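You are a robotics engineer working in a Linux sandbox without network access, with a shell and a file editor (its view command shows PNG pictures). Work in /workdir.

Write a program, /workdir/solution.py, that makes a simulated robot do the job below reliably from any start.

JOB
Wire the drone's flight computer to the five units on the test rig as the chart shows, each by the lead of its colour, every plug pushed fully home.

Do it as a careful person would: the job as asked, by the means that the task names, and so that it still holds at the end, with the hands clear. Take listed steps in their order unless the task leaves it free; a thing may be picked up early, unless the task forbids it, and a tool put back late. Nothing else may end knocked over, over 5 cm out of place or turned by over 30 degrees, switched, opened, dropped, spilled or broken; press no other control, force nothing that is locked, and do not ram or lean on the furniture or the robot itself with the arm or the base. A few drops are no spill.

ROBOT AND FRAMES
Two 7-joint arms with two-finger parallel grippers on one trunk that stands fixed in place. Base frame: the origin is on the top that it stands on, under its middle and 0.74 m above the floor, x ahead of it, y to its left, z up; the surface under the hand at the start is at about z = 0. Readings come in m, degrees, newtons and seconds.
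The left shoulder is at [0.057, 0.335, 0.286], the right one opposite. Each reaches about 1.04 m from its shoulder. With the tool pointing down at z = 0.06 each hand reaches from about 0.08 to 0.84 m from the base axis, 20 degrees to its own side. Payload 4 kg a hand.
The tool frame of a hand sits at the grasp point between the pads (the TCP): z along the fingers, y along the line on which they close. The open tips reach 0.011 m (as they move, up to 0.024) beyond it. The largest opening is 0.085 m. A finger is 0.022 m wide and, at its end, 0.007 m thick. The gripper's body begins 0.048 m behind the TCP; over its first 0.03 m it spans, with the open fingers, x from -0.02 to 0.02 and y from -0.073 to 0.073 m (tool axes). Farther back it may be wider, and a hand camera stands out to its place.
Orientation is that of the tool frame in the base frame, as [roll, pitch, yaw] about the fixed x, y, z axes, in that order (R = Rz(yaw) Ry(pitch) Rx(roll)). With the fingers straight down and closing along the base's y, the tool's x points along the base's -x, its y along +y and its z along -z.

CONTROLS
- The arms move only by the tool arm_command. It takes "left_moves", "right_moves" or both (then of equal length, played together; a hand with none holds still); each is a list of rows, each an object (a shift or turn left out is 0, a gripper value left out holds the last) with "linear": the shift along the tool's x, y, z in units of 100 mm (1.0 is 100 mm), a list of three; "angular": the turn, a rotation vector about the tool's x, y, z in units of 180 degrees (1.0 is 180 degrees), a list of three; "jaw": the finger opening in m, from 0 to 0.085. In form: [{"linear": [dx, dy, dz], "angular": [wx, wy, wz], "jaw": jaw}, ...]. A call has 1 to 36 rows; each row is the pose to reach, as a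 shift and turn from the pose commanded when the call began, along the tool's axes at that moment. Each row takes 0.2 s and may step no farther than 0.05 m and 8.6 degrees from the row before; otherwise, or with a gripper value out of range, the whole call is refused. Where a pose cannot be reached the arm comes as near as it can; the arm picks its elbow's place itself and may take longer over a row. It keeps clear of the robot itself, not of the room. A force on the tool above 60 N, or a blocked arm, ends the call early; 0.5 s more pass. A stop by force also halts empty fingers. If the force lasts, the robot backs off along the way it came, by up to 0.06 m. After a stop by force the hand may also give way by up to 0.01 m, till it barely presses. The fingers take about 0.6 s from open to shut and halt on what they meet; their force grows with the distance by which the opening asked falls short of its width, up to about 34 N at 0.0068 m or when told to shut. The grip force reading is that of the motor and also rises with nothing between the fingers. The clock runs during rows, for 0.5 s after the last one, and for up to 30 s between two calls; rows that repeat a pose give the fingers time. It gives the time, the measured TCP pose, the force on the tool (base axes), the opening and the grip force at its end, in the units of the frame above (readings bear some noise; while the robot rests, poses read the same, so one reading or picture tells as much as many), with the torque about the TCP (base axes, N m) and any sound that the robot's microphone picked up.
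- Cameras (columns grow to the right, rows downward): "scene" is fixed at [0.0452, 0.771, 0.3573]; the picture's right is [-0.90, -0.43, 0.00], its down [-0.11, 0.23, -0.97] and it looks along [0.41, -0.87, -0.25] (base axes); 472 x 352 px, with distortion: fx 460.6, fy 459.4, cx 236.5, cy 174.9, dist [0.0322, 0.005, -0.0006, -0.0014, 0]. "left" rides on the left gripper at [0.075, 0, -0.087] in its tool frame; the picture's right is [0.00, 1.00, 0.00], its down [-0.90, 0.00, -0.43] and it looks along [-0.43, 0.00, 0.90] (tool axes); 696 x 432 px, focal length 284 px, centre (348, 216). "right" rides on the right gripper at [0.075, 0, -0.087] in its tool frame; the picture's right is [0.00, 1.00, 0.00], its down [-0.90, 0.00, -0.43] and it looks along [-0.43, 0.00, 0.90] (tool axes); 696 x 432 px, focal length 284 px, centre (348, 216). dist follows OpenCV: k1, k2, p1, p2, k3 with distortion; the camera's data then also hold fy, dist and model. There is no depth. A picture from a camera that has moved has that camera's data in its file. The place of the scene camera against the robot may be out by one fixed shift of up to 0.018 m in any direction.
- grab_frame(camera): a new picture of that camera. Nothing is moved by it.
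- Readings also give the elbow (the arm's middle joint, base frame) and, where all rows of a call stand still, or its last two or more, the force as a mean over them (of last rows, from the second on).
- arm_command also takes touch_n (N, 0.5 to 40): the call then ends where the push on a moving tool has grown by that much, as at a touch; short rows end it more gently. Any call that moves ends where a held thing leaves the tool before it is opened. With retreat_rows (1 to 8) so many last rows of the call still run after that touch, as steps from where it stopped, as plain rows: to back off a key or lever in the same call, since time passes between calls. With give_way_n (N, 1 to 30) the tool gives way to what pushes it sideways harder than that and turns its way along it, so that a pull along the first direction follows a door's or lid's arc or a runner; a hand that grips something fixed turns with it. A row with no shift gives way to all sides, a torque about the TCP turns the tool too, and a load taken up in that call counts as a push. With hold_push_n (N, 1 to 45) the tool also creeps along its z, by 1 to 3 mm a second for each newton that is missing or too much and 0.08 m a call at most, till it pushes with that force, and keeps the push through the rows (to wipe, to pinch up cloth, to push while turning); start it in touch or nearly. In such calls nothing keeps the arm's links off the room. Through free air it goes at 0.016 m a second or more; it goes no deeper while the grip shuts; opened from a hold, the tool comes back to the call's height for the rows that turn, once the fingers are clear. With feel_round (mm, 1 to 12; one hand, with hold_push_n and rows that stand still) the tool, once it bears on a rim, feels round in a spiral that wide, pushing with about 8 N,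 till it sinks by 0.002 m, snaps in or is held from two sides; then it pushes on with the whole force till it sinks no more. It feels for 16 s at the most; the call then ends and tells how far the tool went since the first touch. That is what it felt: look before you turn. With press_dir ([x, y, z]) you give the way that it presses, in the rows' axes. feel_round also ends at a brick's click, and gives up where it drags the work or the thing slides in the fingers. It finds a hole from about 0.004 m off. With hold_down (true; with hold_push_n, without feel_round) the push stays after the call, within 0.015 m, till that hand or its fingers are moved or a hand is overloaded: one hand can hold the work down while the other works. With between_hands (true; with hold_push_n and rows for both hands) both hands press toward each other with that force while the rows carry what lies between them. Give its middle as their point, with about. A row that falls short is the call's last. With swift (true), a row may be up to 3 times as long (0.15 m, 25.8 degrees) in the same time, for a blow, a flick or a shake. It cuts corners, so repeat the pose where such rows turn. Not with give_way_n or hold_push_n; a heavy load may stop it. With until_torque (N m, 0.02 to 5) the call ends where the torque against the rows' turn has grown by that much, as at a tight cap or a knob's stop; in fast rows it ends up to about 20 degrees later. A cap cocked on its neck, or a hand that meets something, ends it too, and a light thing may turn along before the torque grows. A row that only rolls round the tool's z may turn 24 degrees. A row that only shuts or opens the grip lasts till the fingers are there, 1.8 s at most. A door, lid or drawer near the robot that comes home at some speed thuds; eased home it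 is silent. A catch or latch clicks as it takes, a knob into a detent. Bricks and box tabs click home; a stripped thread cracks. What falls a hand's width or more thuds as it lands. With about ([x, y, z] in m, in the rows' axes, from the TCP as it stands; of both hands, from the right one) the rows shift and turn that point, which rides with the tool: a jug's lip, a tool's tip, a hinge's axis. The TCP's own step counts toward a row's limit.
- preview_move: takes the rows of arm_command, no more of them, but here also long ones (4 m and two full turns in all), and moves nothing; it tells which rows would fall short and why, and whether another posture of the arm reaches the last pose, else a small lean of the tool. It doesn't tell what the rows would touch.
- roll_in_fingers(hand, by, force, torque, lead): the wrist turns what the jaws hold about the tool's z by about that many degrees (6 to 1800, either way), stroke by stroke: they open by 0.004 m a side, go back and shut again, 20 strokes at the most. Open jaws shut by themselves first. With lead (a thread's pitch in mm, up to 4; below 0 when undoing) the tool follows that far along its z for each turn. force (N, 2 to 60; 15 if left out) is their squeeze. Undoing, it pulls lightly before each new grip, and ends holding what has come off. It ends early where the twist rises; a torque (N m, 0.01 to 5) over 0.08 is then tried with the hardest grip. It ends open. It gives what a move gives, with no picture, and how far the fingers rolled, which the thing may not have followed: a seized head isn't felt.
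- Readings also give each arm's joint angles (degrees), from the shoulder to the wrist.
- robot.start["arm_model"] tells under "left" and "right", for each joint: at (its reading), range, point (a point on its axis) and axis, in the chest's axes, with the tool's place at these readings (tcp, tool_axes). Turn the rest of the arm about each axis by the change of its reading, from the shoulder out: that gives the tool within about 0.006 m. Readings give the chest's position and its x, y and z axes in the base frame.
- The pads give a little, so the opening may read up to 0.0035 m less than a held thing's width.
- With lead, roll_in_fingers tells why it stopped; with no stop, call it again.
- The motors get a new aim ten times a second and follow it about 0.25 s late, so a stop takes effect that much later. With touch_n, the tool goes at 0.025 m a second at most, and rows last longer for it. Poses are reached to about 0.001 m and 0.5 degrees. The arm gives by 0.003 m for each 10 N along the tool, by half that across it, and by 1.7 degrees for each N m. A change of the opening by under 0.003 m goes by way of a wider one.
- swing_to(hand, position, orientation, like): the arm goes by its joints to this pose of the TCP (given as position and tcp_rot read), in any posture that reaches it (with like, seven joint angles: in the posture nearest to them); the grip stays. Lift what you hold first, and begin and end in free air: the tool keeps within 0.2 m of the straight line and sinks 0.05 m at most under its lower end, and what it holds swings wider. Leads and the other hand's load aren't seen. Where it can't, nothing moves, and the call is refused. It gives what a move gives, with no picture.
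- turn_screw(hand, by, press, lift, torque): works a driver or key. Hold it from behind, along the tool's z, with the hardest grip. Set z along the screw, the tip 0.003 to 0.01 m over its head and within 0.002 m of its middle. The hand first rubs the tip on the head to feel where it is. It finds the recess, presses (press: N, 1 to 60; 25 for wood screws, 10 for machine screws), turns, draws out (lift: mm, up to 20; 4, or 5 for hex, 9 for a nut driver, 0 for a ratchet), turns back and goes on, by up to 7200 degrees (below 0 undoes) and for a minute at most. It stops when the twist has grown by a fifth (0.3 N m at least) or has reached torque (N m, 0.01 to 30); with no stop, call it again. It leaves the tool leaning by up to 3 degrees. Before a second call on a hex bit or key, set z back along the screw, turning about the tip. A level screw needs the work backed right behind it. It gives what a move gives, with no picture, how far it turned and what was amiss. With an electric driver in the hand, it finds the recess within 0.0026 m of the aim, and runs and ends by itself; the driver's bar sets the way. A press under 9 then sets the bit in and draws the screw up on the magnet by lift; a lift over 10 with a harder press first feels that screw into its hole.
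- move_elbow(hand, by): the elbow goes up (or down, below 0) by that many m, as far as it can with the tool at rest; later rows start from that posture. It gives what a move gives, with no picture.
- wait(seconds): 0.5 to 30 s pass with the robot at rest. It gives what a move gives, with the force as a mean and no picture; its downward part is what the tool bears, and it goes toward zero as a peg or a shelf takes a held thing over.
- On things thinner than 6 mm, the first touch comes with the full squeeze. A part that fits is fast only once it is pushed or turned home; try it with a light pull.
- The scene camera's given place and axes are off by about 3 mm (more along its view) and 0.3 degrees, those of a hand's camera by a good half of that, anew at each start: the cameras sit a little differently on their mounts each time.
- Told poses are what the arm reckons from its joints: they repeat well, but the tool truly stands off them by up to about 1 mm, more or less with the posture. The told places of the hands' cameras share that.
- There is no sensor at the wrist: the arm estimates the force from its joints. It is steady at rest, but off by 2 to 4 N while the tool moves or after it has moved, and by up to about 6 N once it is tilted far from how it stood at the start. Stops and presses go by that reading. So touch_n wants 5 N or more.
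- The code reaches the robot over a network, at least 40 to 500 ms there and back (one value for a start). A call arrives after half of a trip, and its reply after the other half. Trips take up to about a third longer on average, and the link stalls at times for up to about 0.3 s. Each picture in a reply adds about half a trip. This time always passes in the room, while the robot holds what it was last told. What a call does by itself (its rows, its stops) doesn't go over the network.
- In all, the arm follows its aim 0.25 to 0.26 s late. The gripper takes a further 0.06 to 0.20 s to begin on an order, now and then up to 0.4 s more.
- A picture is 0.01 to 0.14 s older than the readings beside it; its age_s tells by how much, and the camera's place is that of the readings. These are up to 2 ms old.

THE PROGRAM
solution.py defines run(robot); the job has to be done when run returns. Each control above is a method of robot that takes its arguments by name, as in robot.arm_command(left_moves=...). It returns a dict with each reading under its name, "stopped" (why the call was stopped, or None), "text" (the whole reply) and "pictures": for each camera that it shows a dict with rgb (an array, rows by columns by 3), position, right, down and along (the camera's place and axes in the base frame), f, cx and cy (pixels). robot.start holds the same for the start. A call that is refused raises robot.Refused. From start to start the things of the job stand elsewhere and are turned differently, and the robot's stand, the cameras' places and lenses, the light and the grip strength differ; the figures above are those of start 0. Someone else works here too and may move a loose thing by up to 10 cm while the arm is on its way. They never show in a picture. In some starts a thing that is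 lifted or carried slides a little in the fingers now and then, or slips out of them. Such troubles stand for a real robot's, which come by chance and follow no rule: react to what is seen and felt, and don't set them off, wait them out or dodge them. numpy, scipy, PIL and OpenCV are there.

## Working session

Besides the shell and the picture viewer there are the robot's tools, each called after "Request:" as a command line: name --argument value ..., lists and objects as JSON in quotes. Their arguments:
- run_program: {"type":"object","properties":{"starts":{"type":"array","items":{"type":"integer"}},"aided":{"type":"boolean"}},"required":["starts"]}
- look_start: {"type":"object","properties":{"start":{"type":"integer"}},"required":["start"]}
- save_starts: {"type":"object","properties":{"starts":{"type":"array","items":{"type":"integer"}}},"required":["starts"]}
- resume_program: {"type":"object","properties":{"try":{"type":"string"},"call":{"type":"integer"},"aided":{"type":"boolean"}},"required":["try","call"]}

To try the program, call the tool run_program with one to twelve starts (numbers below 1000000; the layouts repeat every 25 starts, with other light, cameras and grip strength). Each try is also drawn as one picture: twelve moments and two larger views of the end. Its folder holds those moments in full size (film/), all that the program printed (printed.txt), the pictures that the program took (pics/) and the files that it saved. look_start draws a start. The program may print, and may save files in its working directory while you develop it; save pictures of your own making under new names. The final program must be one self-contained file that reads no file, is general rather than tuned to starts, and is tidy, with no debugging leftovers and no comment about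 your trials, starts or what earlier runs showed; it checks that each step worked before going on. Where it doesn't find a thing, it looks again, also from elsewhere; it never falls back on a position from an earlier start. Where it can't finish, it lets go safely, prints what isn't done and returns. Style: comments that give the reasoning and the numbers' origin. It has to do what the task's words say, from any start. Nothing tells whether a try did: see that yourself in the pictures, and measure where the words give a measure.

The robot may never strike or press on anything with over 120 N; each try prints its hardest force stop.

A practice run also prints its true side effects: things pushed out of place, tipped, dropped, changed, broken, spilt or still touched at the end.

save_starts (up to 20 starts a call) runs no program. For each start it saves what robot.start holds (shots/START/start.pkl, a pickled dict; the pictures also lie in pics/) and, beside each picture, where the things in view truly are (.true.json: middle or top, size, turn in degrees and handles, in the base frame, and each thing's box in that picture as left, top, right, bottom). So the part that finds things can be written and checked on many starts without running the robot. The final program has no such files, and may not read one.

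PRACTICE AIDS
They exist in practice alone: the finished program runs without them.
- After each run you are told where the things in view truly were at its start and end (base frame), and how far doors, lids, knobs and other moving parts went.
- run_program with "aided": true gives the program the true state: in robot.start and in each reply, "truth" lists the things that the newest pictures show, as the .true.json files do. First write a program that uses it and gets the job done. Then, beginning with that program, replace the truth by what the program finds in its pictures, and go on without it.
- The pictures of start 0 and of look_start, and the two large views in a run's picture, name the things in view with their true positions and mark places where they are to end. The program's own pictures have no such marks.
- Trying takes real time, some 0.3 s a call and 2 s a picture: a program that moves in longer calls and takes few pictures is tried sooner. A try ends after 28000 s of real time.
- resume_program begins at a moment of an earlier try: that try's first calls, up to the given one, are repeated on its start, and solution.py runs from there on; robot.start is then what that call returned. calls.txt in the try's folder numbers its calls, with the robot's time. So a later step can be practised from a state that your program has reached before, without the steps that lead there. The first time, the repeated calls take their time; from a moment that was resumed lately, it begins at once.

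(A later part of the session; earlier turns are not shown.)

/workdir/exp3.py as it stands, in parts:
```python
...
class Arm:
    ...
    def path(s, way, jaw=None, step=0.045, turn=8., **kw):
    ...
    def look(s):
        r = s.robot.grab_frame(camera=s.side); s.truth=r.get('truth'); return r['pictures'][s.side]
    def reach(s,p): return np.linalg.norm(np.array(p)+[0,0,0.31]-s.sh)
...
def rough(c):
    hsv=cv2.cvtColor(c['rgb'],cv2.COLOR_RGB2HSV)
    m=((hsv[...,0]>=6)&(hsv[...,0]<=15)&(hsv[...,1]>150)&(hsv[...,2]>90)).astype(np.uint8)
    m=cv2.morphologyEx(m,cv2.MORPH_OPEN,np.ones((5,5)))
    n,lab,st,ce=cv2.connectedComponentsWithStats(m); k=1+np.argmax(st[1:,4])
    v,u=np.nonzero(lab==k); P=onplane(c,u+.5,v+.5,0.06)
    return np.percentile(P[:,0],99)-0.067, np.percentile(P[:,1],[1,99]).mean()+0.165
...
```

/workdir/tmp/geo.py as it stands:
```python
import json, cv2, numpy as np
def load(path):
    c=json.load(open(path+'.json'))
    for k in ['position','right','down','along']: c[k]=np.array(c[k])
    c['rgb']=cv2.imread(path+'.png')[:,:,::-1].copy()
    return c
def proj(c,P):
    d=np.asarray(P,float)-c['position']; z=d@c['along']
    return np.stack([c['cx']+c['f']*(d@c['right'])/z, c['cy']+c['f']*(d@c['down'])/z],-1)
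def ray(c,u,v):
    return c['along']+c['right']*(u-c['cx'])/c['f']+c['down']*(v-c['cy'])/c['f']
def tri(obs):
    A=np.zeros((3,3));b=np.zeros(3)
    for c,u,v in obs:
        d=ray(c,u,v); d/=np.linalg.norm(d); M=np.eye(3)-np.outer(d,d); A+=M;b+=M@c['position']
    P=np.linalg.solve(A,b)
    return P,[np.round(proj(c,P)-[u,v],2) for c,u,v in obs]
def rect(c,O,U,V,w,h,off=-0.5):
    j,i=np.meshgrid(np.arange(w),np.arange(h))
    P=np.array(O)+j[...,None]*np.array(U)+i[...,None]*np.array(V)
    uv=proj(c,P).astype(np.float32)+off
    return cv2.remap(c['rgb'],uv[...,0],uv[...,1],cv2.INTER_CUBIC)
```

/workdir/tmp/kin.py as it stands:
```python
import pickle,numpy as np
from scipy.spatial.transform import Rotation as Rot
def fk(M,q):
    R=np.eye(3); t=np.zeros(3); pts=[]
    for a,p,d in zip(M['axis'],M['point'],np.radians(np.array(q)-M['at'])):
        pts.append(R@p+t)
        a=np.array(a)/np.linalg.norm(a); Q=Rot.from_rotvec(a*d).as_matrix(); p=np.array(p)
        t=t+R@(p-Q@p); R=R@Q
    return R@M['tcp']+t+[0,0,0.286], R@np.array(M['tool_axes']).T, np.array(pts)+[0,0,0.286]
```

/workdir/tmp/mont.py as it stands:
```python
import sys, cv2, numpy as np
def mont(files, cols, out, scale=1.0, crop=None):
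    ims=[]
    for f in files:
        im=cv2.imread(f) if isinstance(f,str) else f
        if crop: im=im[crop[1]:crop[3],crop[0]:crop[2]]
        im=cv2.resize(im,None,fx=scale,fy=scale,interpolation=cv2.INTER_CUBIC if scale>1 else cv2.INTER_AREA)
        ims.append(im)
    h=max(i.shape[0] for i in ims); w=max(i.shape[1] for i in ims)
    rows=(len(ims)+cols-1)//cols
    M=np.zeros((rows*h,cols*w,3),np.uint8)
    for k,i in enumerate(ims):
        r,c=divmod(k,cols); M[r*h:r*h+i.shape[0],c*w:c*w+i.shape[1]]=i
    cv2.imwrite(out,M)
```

View /workdir/tmp/m1.png

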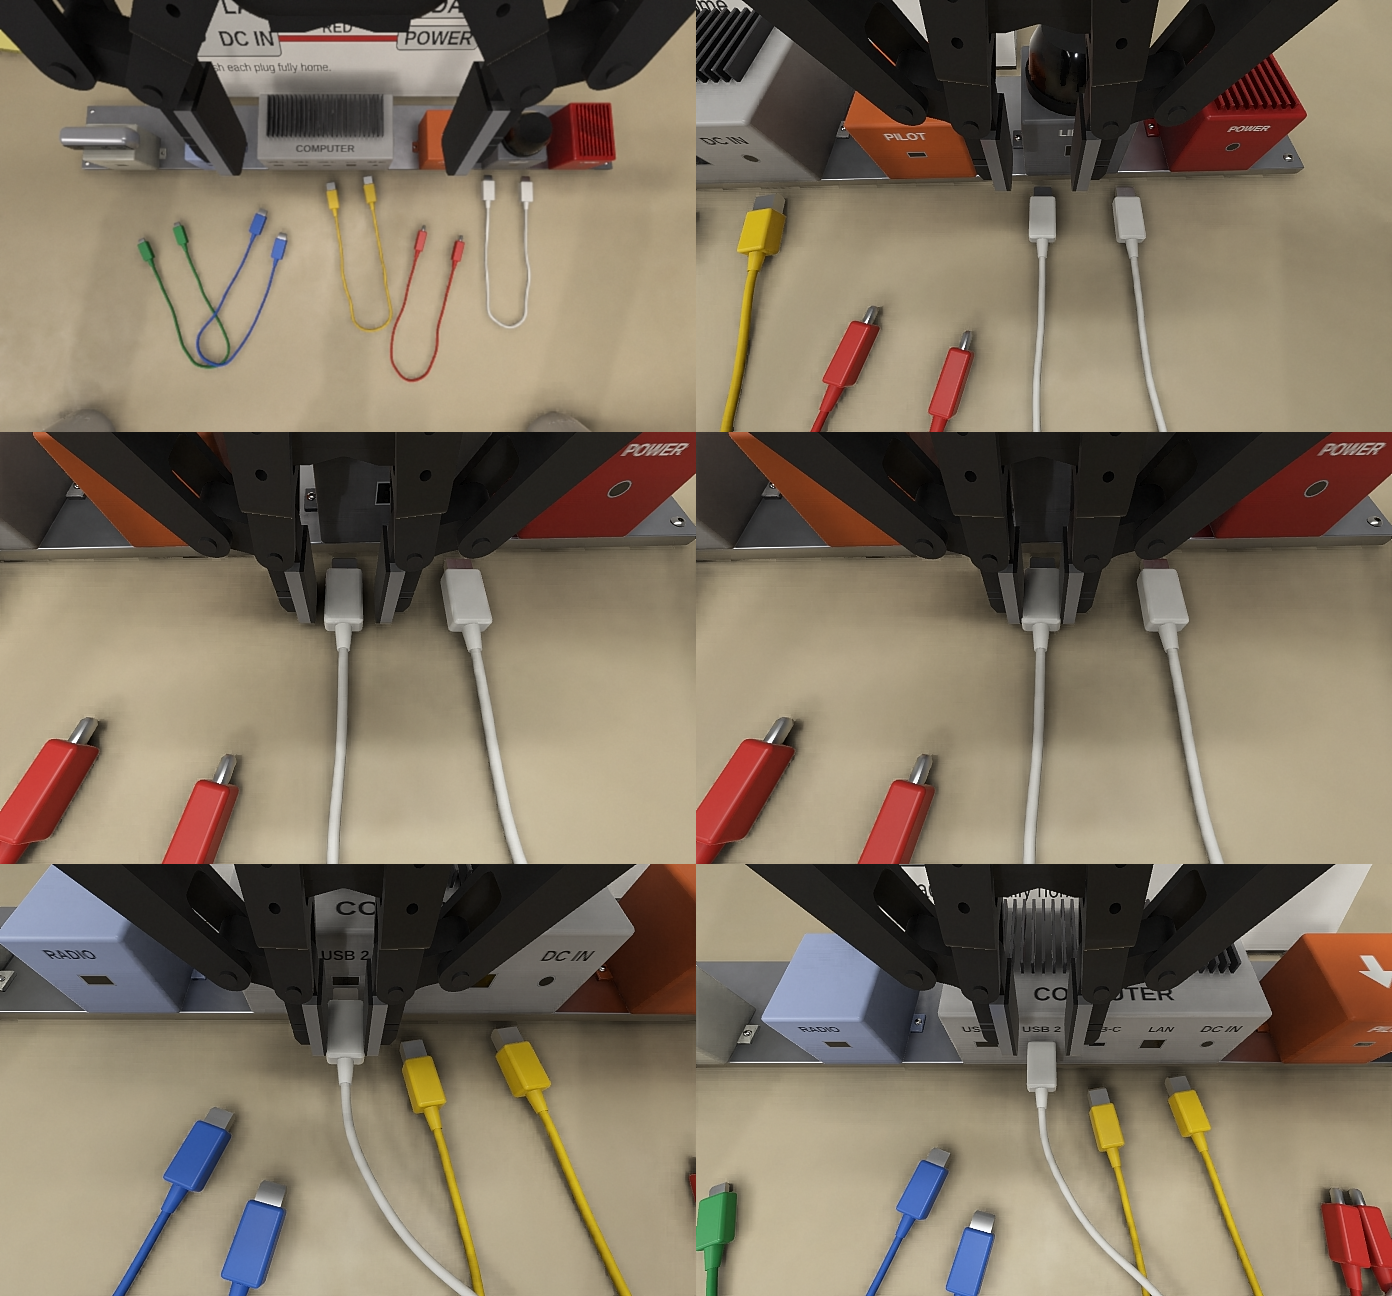

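```bash
cd /workdir/tmp; python3 -c "
import pickle,numpy as np,cv2
from mont import *
ims=[]
for r in (0,12,16):
    D=pickle.load(open(f'../runs/009_start{r}/data.pkl','rb'))
    S=[d['pic']['rgb'][::-1,::-1,::-1][50:240,308:388].copy() for d in D if d['tag']=='pre']
    ims+=S+[np.zeros_like(S[0])]*(10-len(S))
mont(ims,10,'m1.png',2.0)
"
```

```text
(no output)
```

View /workdir/tmp/m1.png

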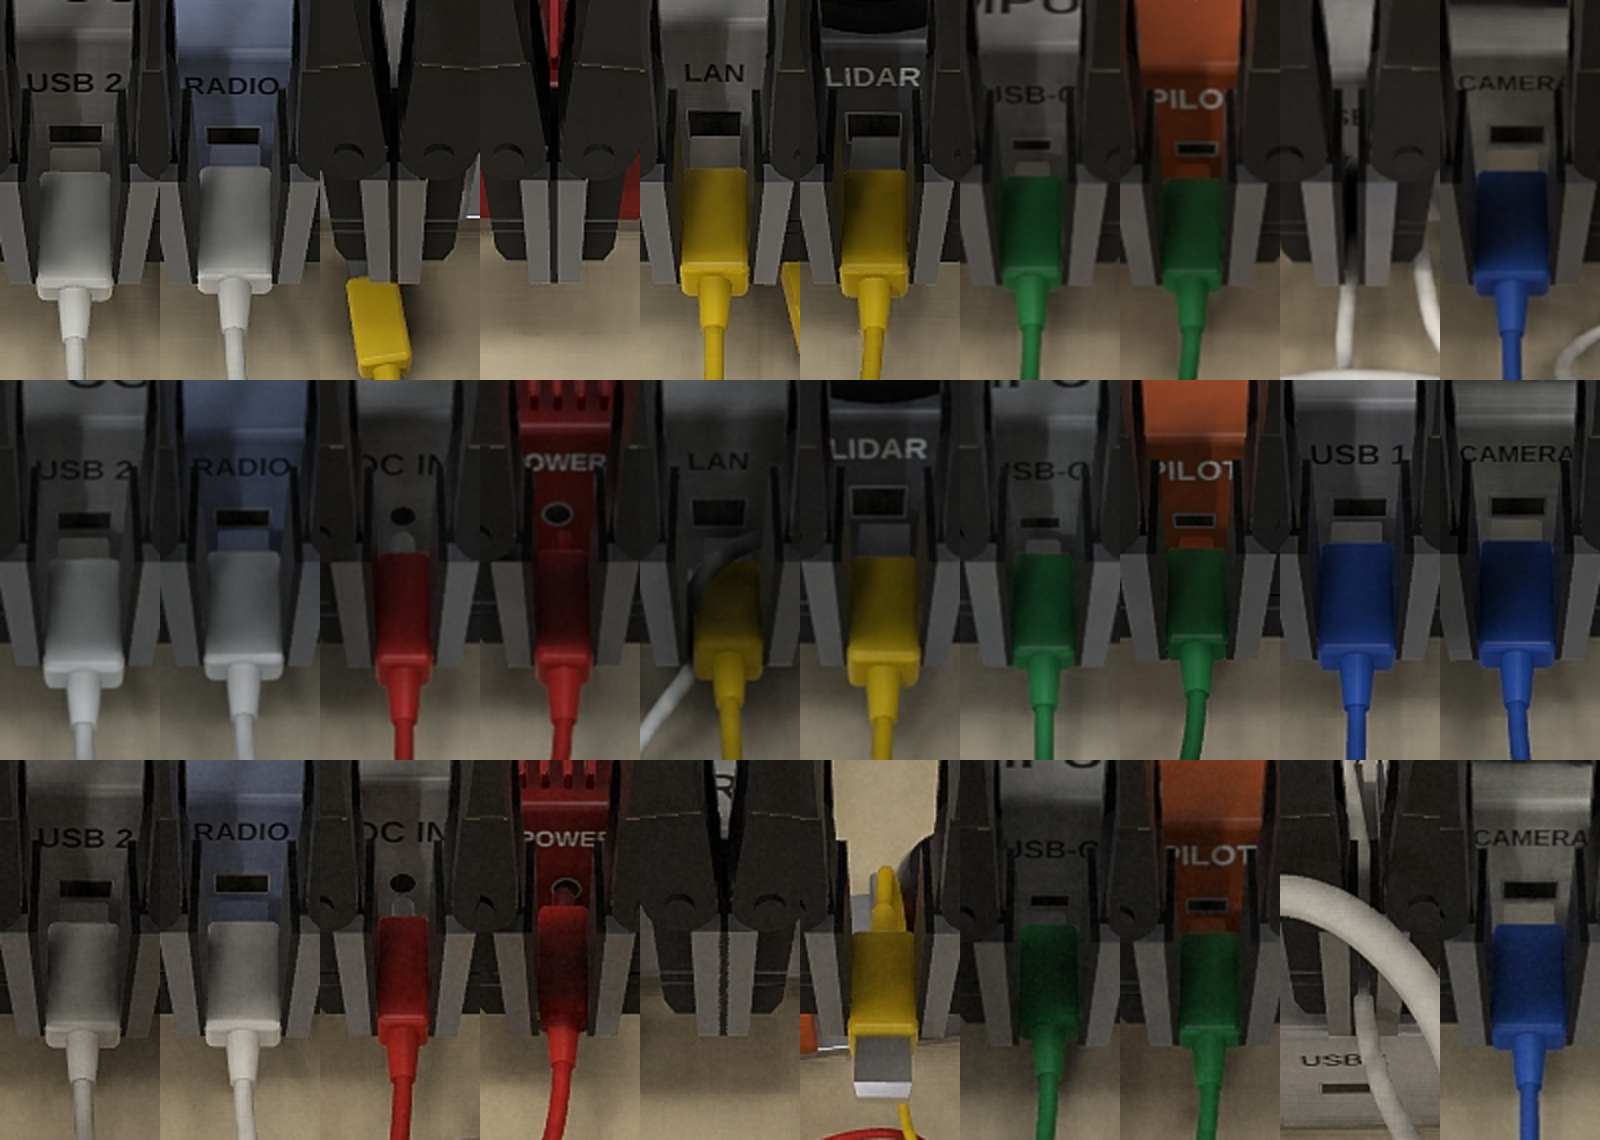

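```bash
cd /workdir/tmp; cat > lay.py <<'E'
import pickle,json,sys,numpy as np,cv2
sys.path.insert(0,'..')
from mont import *
from geo import *
from exp3 import rough
ims=[];OUT={}
for s in range(25):
    st=pickle.load(open(f'../shots/{s}/start.pkl','rb'))
    fx,yc=rough(st['pictures']['right']); fx=round(fx/0.05)*0.05; yc=round((yc+0.01)/0.05)*0.05-0.01
    P={}
    for cam in ('left','right','scene'):
        for t in json.load(open(f'../shots/{s}/pics/000_{cam}.true.json'))['things']:
            if 'plug' in t['name']: P[(t['name'],tuple(t['centre']))]=t
    OUT[s]=(fx,yc,[(t['name'].split()[0],t['centre'],(t['yaw']+90+180)%360-180) for t in P.values()])
    k=0.0025
    a=[rect(st['pictures'][c],[fx+0.03,yc+0.42,0.004],[0,-k,0],[-k,0,0],340,150)[:,:,::-1].astype(int) for c in('left','right')]
    y=yc+0.42-k*np.arange(340)
    im=np.where((y>0)[None,:,None],a[0],a[1]).astype(np.uint8).copy()
    for dy in (0.29,0.16,0.068,0.034,0,-0.034,-0.068,-0.165,-0.26,-0.355): cv2.circle(im,(int((0.42-dy)/k),12),2,(255,0,255),-1)
    cv2.putText(im,f'{s} {fx:.2f} {yc:.2f} n{len(P)}',(5,145),0,0.45,(255,255,255),1)
    ims.append(im)
pickle.dump(OUT,open('lay.pkl','wb'))
mont(ims,5,'m1.png')
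E
python3 lay.py
```

```text
(no output)
```

View /workdir/tmp/m1.png

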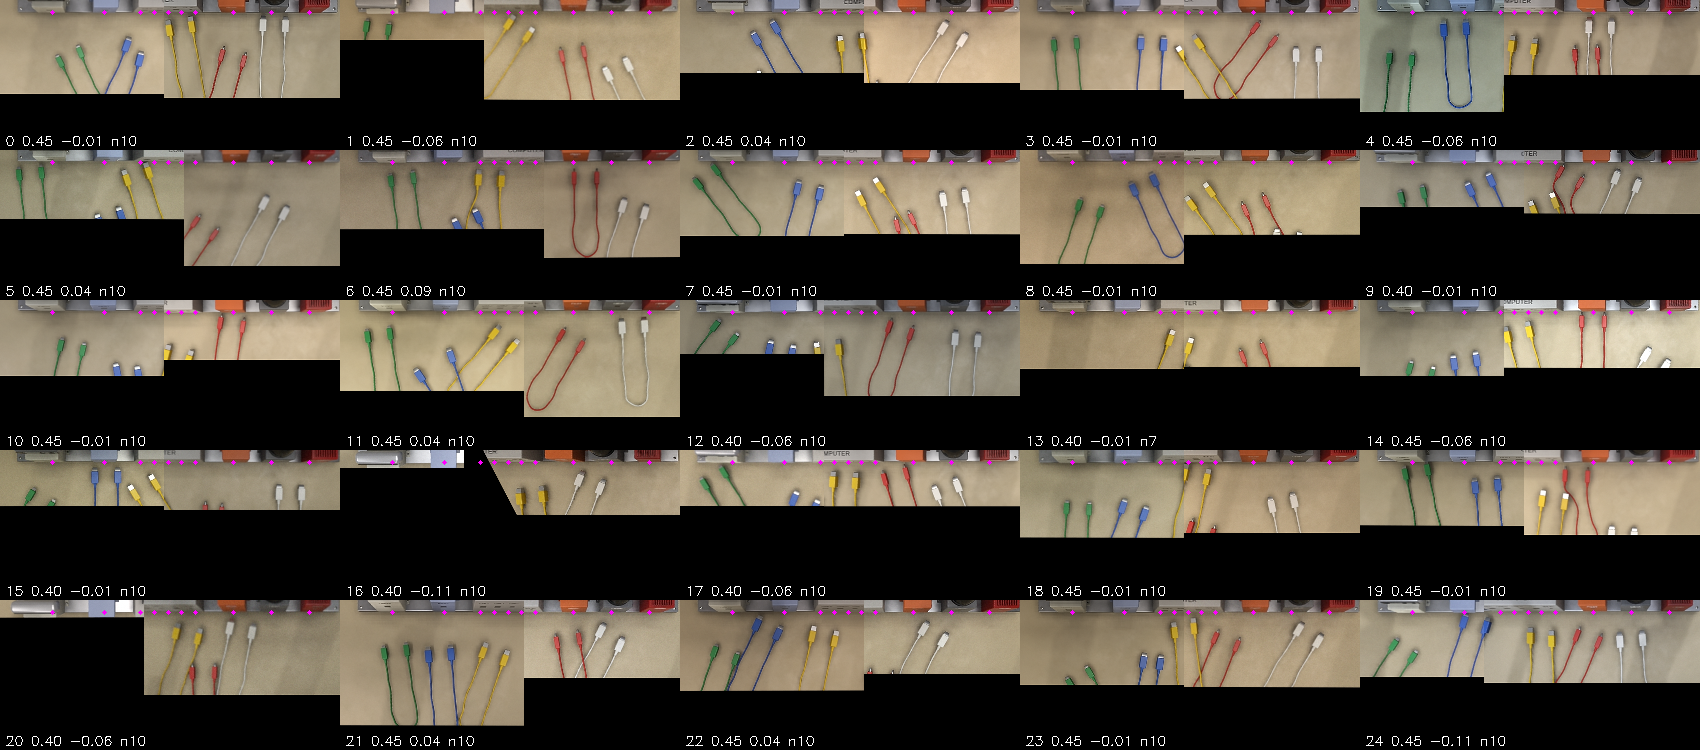

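```bash
cd /workdir/tmp; cat > data.py <<'E'
import pickle,json,sys,glob,numpy as np,cv2
LAY=pickle.load(open('/workdir/tmp/lay.pkl','rb'))
def starts():
    for s in range(25):
        st=pickle.load(open(f'/workdir/shots/{s}/start.pkl','rb'))
        for cam in ('left','right'):
            yield f's{s}{cam[0]}',s,st['pictures'][cam],json.load(open(f'/workdir/shots/{s}/pics/000_{cam}.true.json'))['things']
def runs(tags,pat='00[89]*'):
    for f in sorted(glob.glob(f'/workdir/runs/{pat}/data.pkl')):
        s=int(f.split('start')[1].split('/')[0])
        for i,d in enumerate(pickle.load(open(f,'rb'))):
            if d['tag'] in tags: yield f"{f.split('/')[3]}:{i}",s,d['pic'],d['truth']
E
cat > col.py <<'E'
from data import *
from geo import *
import itertools
R={}
for name,s,c,T in itertools.chain(starts(),runs(('survey','hover'))):
    fx,yc,_=LAY[s%25]
    im=np.log(cv2.GaussianBlur(c['rgb'].astype(np.float32),(0,0),0.7)+4)
    v,u=np.mgrid[0:432:4,0:696:4]
    d=c['along']+np.multiply.outer((u-c['cx'])/c['f'],c['right'])+np.multiply.outer((v-c['cy'])/c['f'],c['down'])
    P=c['position']-d*(c['position'][2]/d[...,2])[...,None]
    ok=(d[...,2]<0)&(P[...,0]<fx-0.015)&(P[...,0]>0.12)&(abs(P[...,1])<0.6)&(v<240)
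    if ok.sum()<200: continue
    t=np.median(im[v[ok],u[ok]],0)
    R.setdefault('table',[]).append([t[0]-t[1],t[2]-t[1],t.max()])
    for p in T:
        if 'plug' in p['name'] and p['centre'][2]<0.009:
            a=np.radians(p['yaw']+90); q=np.array(p['centre'])+[0,0,0.004]
            x,y=proj(c,q)
            if 3<x<692 and 3<y<235:
                k=im[int(y),int(x)]-t; R.setdefault(p['name'],[]).append([k[0]-k[1],k[2]-k[1],k.max()])
for k,v in R.items(): print(k,len(v),'\n',np.round(np.percentile(v,[0,2,10,50,90,98,100],axis=0).T,2))
E
python3 col.py
```

```text
table 139 
 [[-0.03  0.04  0.05  0.08  0.11  0.13  0.15]
 [-0.29 -0.26 -0.22 -0.19 -0.14 -0.13 -0.12]
 [ 4.89  4.93  4.99  5.11  5.25  5.3   5.38]]
blue plug 175 
 [[-0.72 -0.69 -0.59 -0.46 -0.31 -0.14 -0.06]
 [ 0.16  0.36  0.6   0.72  0.81  0.84  0.86]
 [-0.05  0.05  0.14  0.29  0.4   0.44  0.48]]
white plug 95 
 [[-0.09 -0.09 -0.08 -0.07 -0.06 -0.05 -0.04]
 [ 0.13  0.13  0.15  0.16  0.16  0.17  0.18]
 [-0.12  0.08  0.19  0.41  0.48  0.51  0.54]]
green plug 116 
 [[-1.06 -1.03 -0.95 -0.82 -0.68 -0.59 -0.44]
 [-0.44 -0.42 -0.39 -0.32 -0.26 -0.23 -0.19]
 [-0.52 -0.49 -0.36 -0.16 -0.08 -0.04 -0.02]]
yellow plug 160 
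 [[-0.07  0.03  0.04  0.07  0.09  0.1   0.11]
 [-1.64 -1.5  -1.33 -1.   -0.61 -0.52  0.15]
 [-0.15  0.07  0.15  0.21  0.28  0.33  0.46]]
red plug 153 
 [[ 0.51  0.55  0.63  0.88  1.19  1.26  1.34]
 [ 0.02  0.04  0.06  0.11  0.14  0.15  0.16]
 [-0.34 -0.22 -0.05  0.05  0.15  0.17  0.19]]
```

```bash
cd /workdir/tmp; python3 -c "
from data import *
from mont import *
S={n:c for n,s,c,T in starts()}
mont([S[k]['rgb'][::-1,::-1,::-1][200:432,100:600].copy() for k in ('s4l','s14r','s9r','s5r')],2,'m1.png',1.5)
"
```

```text
(no output)
```

View /workdir/tmp/m1.png

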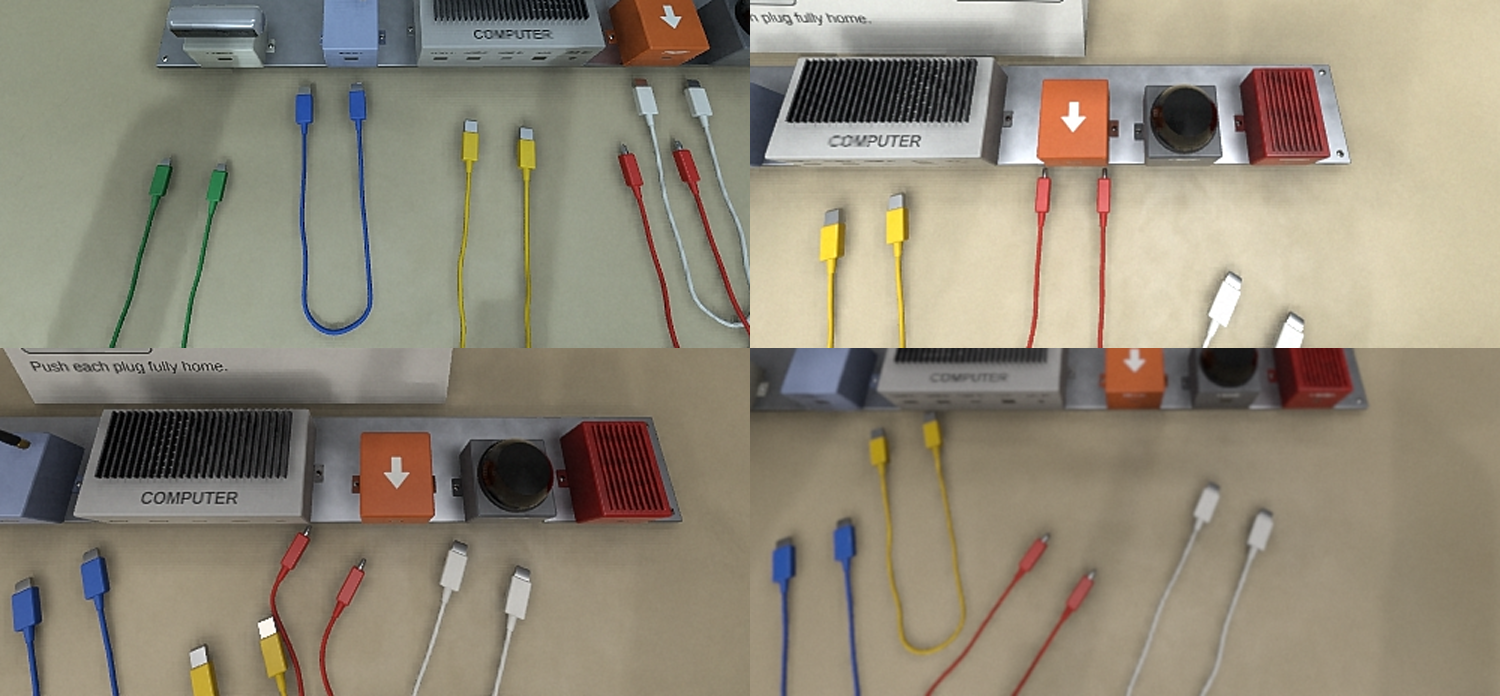

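```bash
cd /workdir/tmp; cat > avg.py <<'E'
from data import *
from geo import *
from mont import *
import itertools
H={'yellow':0.013,'red':0.012,'blue':0.010,'white':0.010,'green':0.009}
A={}
for name,s,c,T in itertools.chain(starts(),runs(('survey','hover'))):
    for p in T:
        if 'plug' in p['name'] and p['centre'][2]<0.009:
            col=p['name'].split()[0]; a=np.radians(p['yaw']+90); q=np.array(p['centre']); q[2]=H[col]*0.6
            sl=np.linalg.norm((q-c['position'])[:2])/c['position'][2]; x,y=proj(c,q)
            if sl<0.35 and 30<x<660 and 40<y<225:
                d=np.array([np.cos(a),np.sin(a),0]); n=np.array([-d[1],d[0],0]); k=0.0001
                A.setdefault(col,[]).append(rect(c,q+0.03*d+0.015*n,-k*n,-k*d,300,700).astype(float))
ims=[]
for col,v in A.items():
    im=np.mean(v,0)[:,:,::-1].astype(np.uint8).copy()
    for j in range(0,700,50): cv2.line(im,(0,j),(25,j),(0,0,0),1); cv2.putText(im,str((300-j)//10),(27,j+4),0,0.4,(0,0,0))
    for i in range(0,300,50): cv2.line(im,(i,0),(i,20),(0,0,0),1)
    ims.append(im); print(col,len(v))
mont(ims,5,'m1.png')
E
python3 avg.py; python3 -c "
import pickle,numpy as np
st=pickle.load(open('../shots/0/start.pkl','rb'));print(st['arm_model']['right']['range'])
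L=pickle.load(open('lay.pkl','rb'))
for s,(fx,yc,P) in L.items():
    o=[(c,round(p[0],2),round(p[1],2),round(np.hypot(p[0]-.057,abs(p[1])-.335),2)) for c,p,y in P if np.hypot(p[0]-.057,abs(p[1])-.335)<0.255]
    if o: print(s,o)
print(np.percentile([p[0]-fx for fx,yc,P in L.values() for c,p,y in P],[0,10,50,90,100]))
"
```

```text
blue 67
green 17
white 37
red 74
yellow 49
[[-175.0, 175.0], [-126.0, 126.0], [-175.0, 175.0], [2.0, 145.0], [-175.0, 175.0], [-117.0, 117.0], [-175.0, 175.0]]
1 [('white', 0.29, -0.31, np.float64(0.24))]
2 [('green', 0.27, 0.31, np.float64(0.21)), ('green', 0.28, 0.26, np.float64(0.24))]
8 [('white', 0.26, -0.23, np.float64(0.23)), ('white', 0.25, -0.28, np.float64(0.2))]
10 [('white', 0.28, -0.26, np.float64(0.23)), ('white', 0.26, -0.31, np.float64(0.2))]
11 [('blue', 0.29, 0.26, np.float64(0.24))]
13 [('white', 0.23, -0.23, np.float64(0.2)), ('white', 0.22, -0.29, np.float64(0.17))]
15 [('green', 0.29, 0.29, np.float64(0.24))]
16 [('green', 0.29, 0.24, np.float64(0.25)), ('red', 0.24, -0.16, np.float64(0.25))]
19 [('white', 0.27, -0.22, np.float64(0.24)), ('white', 0.26, -0.27, np.float64(0.22))]
20 [('red', 0.25, -0.18, np.float64(0.25))]
23 [('green', 0.27, 0.28, np.float64(0.22))]
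[-0.199  -0.1572 -0.083  -0.0366 -0.021 ]
```

View /workdir/tmp/m1.png

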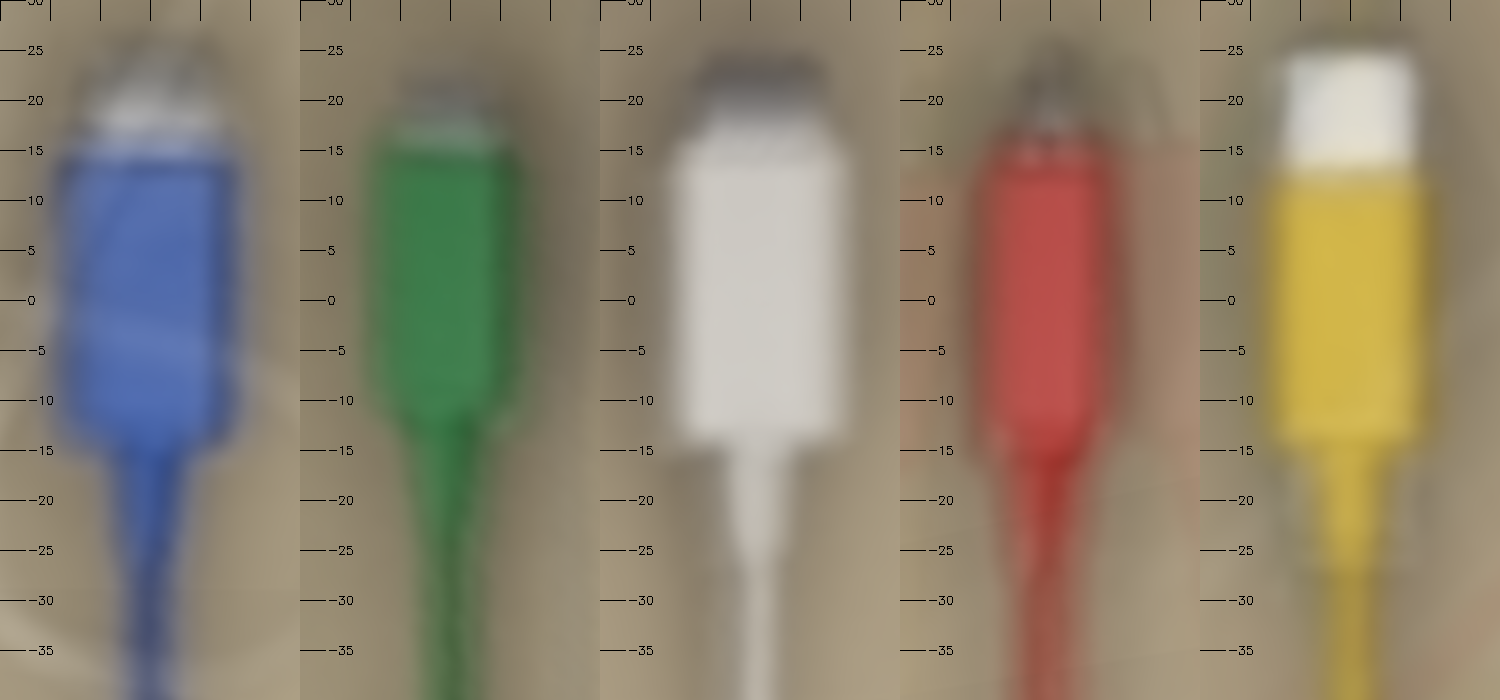

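```bash
cd /workdir/tmp; python3 -c "
import pickle,numpy as np
from kin import *
np.set_printoptions(precision=3,suppress=True)
for s in (0,16):
  st=pickle.load(open(f'../shots/{s}/start.pkl','rb'))
  for side in ('right','left'):
    M=st['arm_model'][side]; p,R,pts=fk(M,np.zeros(7))
    if s==0:
        print(side,M['at'],'\n',pts,'\ntcp',p,'\n',R)
        Rr=np.eye(3); 
        for a,d in zip(M['axis'],np.radians(-np.array(M['at']))):
            print('  axis',Rr@a); Rr=Rr@Rot.from_rotvec(np.array(a)/np.linalg.norm(a)*d).as_matrix()
  print(st['chest position'])
M=pickle.load(open('../shots/0/start.pkl','rb'))['arm_model']['right']
for j4 in (2,20,40,100,130,145):
    p,R,pts=fk(M,[0,0,0,j4,0,0,0]); print(j4,np.linalg.norm(pts[5]-pts[1]))
"; grep -h '!' ../runs/009_*/printed.txt | cut -c1-260 | head -12
```

```text
right [-34.49, 20.11, -75.11, 83.84, 19.41, 90.7, 140.5] 
 [[ 0.06  -0.33   0.158]
 [ 0.06  -0.335  0.286]
 [ 0.06  -0.342  0.496]
 [ 0.06  -0.335  0.707]
 [ 0.06  -0.329  0.915]
 [ 0.06  -0.329  1.021]
 [ 0.06  -0.329  1.189]] 
tcp [ 0.06  -0.329  1.331] 
 [[-1. -0.  0.]
 [ 0. -1.  0.]
 [ 0.  0.  1.]]
  axis [0. 0. 1.]
  axis [0. 1. 0.]
  axis [-0. -0. -1.]
  axis [ 0.  1. -0.]
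  axis [-0. -0. -1.]
  axis [ 0.  1. -0.]
  axis [-0. -0. -1.]
left [-28.94, 22.94, -74.49, 81.66, 21.99, 91.67, 136.46] 
 [[0.06  0.33  0.158]
 [0.06  0.335 0.286]
 [0.06  0.342 0.496]
 [0.06  0.335 0.707]
 [0.06  0.329 0.915]
 [0.06  0.329 1.021]
 [0.06  0.329 1.189]] 
tcp [0.06  0.329 1.331] 
 [[-1. -0.  0.]
 [ 0. -1. -0.]
 [ 0. -0.  1.]]
  axis [ 0.  0. -1.]
  axis [-0.  1.  0.]
  axis [ 0. -0.  1.]
  axis [0. 1. 0.]
  axis [-0. -0.  1.]
  axis [0. 1. 0.]
  axis [ 0. -0.  1.]
[-0.0001, 0.0001, 0.2859]
[-0.0002, 0.0001, 0.2857]
2 0.7350851965353022
20 0.7242565174853339
40 0.6918078552922715
100 0.47956361085936267
130 0.32537838710022454
145 0.24334608879777248
   ! ['stopped in row 2 (right hand): the force on the tool passed its limit at 60 N (the readings are from after the stop); the commanded pose is now the measured one'] [-0.049  0.001  0.01 ] [3.2, 41.6, -43.8, 126.4, 55.4, 34.2, 77.6]
   ! ['stopped in row 3 (right hand): the held thing left the tool; the commanded pose is now the measured one'] [-0.068  0.22  -0.05 ] [2.3, 38.7, -43.5, 125.7, 49.3, 34.5, 83.4]
   ! ['stopped in row 1 (left hand): the force on the tool passed its limit at 60 N (the readings are from after the stop); the commanded pose is now the measured one'] [-0.046  0.     0.006] [14.2, 46.3, -45.4, 116.8, 53.5, 40.6, 81.3]
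   ! ['heard: pop'] [-0.017 -0.001 -0.004] [17.6, 46.2, -61.4, 58.6, 20.6, 101.7, 111.1]
   ! ['heard: pop'] [-0.078  0.    -0.001] [9.1, 34.3, -52.7, 125.8, 43.8, 40.5, 87.5]
   ! ['right hand out of reach, approached as far as the arm can: row 17 (row 17: joint 4 at its end (1 is at the shoulder); short by 0.006 m and 0.0 degrees)'] [-0.114  0.014  0.032] [-59.5, 28.3, -87.8, 145.2, 44.5, 42.7, 115.9]
   ! ['right hand out of reach, approached as far as the arm can: row 1 (row 1: joint 4 at its end (1 is at the shoulder); short by 0.031 m and 0.0 degrees)'] [-0.121  0.014  0.063] [-56.7, 31.6, -87.2, 144.8, 47.8, 44.8, 111.9]
   ! ['right hand out of reach, approached as far as the arm can: row 10 (row 10: the arm would meet the other arm; short by 0.024 m and 0.0 degrees)'] [-0.135  0.014  0.124] [58.5, 48.9, -42.3, 60.4, 30.4, 80.9, 48.1]
   ! ['right hand out of reach, approached as far as the arm can: row 7 (row 7: joint 4 at its end (1 is at the shoulder); short by 0.016 m and 0.0 degrees)'] [-0.06   0.001  0.015] [-15.3, 41.3, -86.4, 144.9, 58.5, 50.4, 67.7]
   ! ['stopped in row 3 (right hand): the force on the tool passed its limit at 60 N (the readings are from after the stop); the commanded pose is now the measured one'] [-0.1    0.     0.026] [-127.8, -33.1, -145.9, 136.2, -48.8, 23.7, 90.2]
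   ! ['right hand out of reach, approached as far as the arm can: row 23 (row 23: joint 1, 7 at its end (1 is at the shoulder); short by 0.009 m and 8.0 degrees)'] [-0.03   0.046  0.109] [-174.4, -2.8, -171.1, 125.8, 0.6, 51.3, 175.1]
   ! ['right hand out of reach, approached as far as the arm can: row 1 (row 1: joint 1, 7 at its end (1 is at the shoulder); short by 0.041 m and 3.0 degrees)'] [-0.062  0.092  0.218] [-174.2, -8.1, -170.4, 128.5, -0.5, 43.4, 175.7]
```

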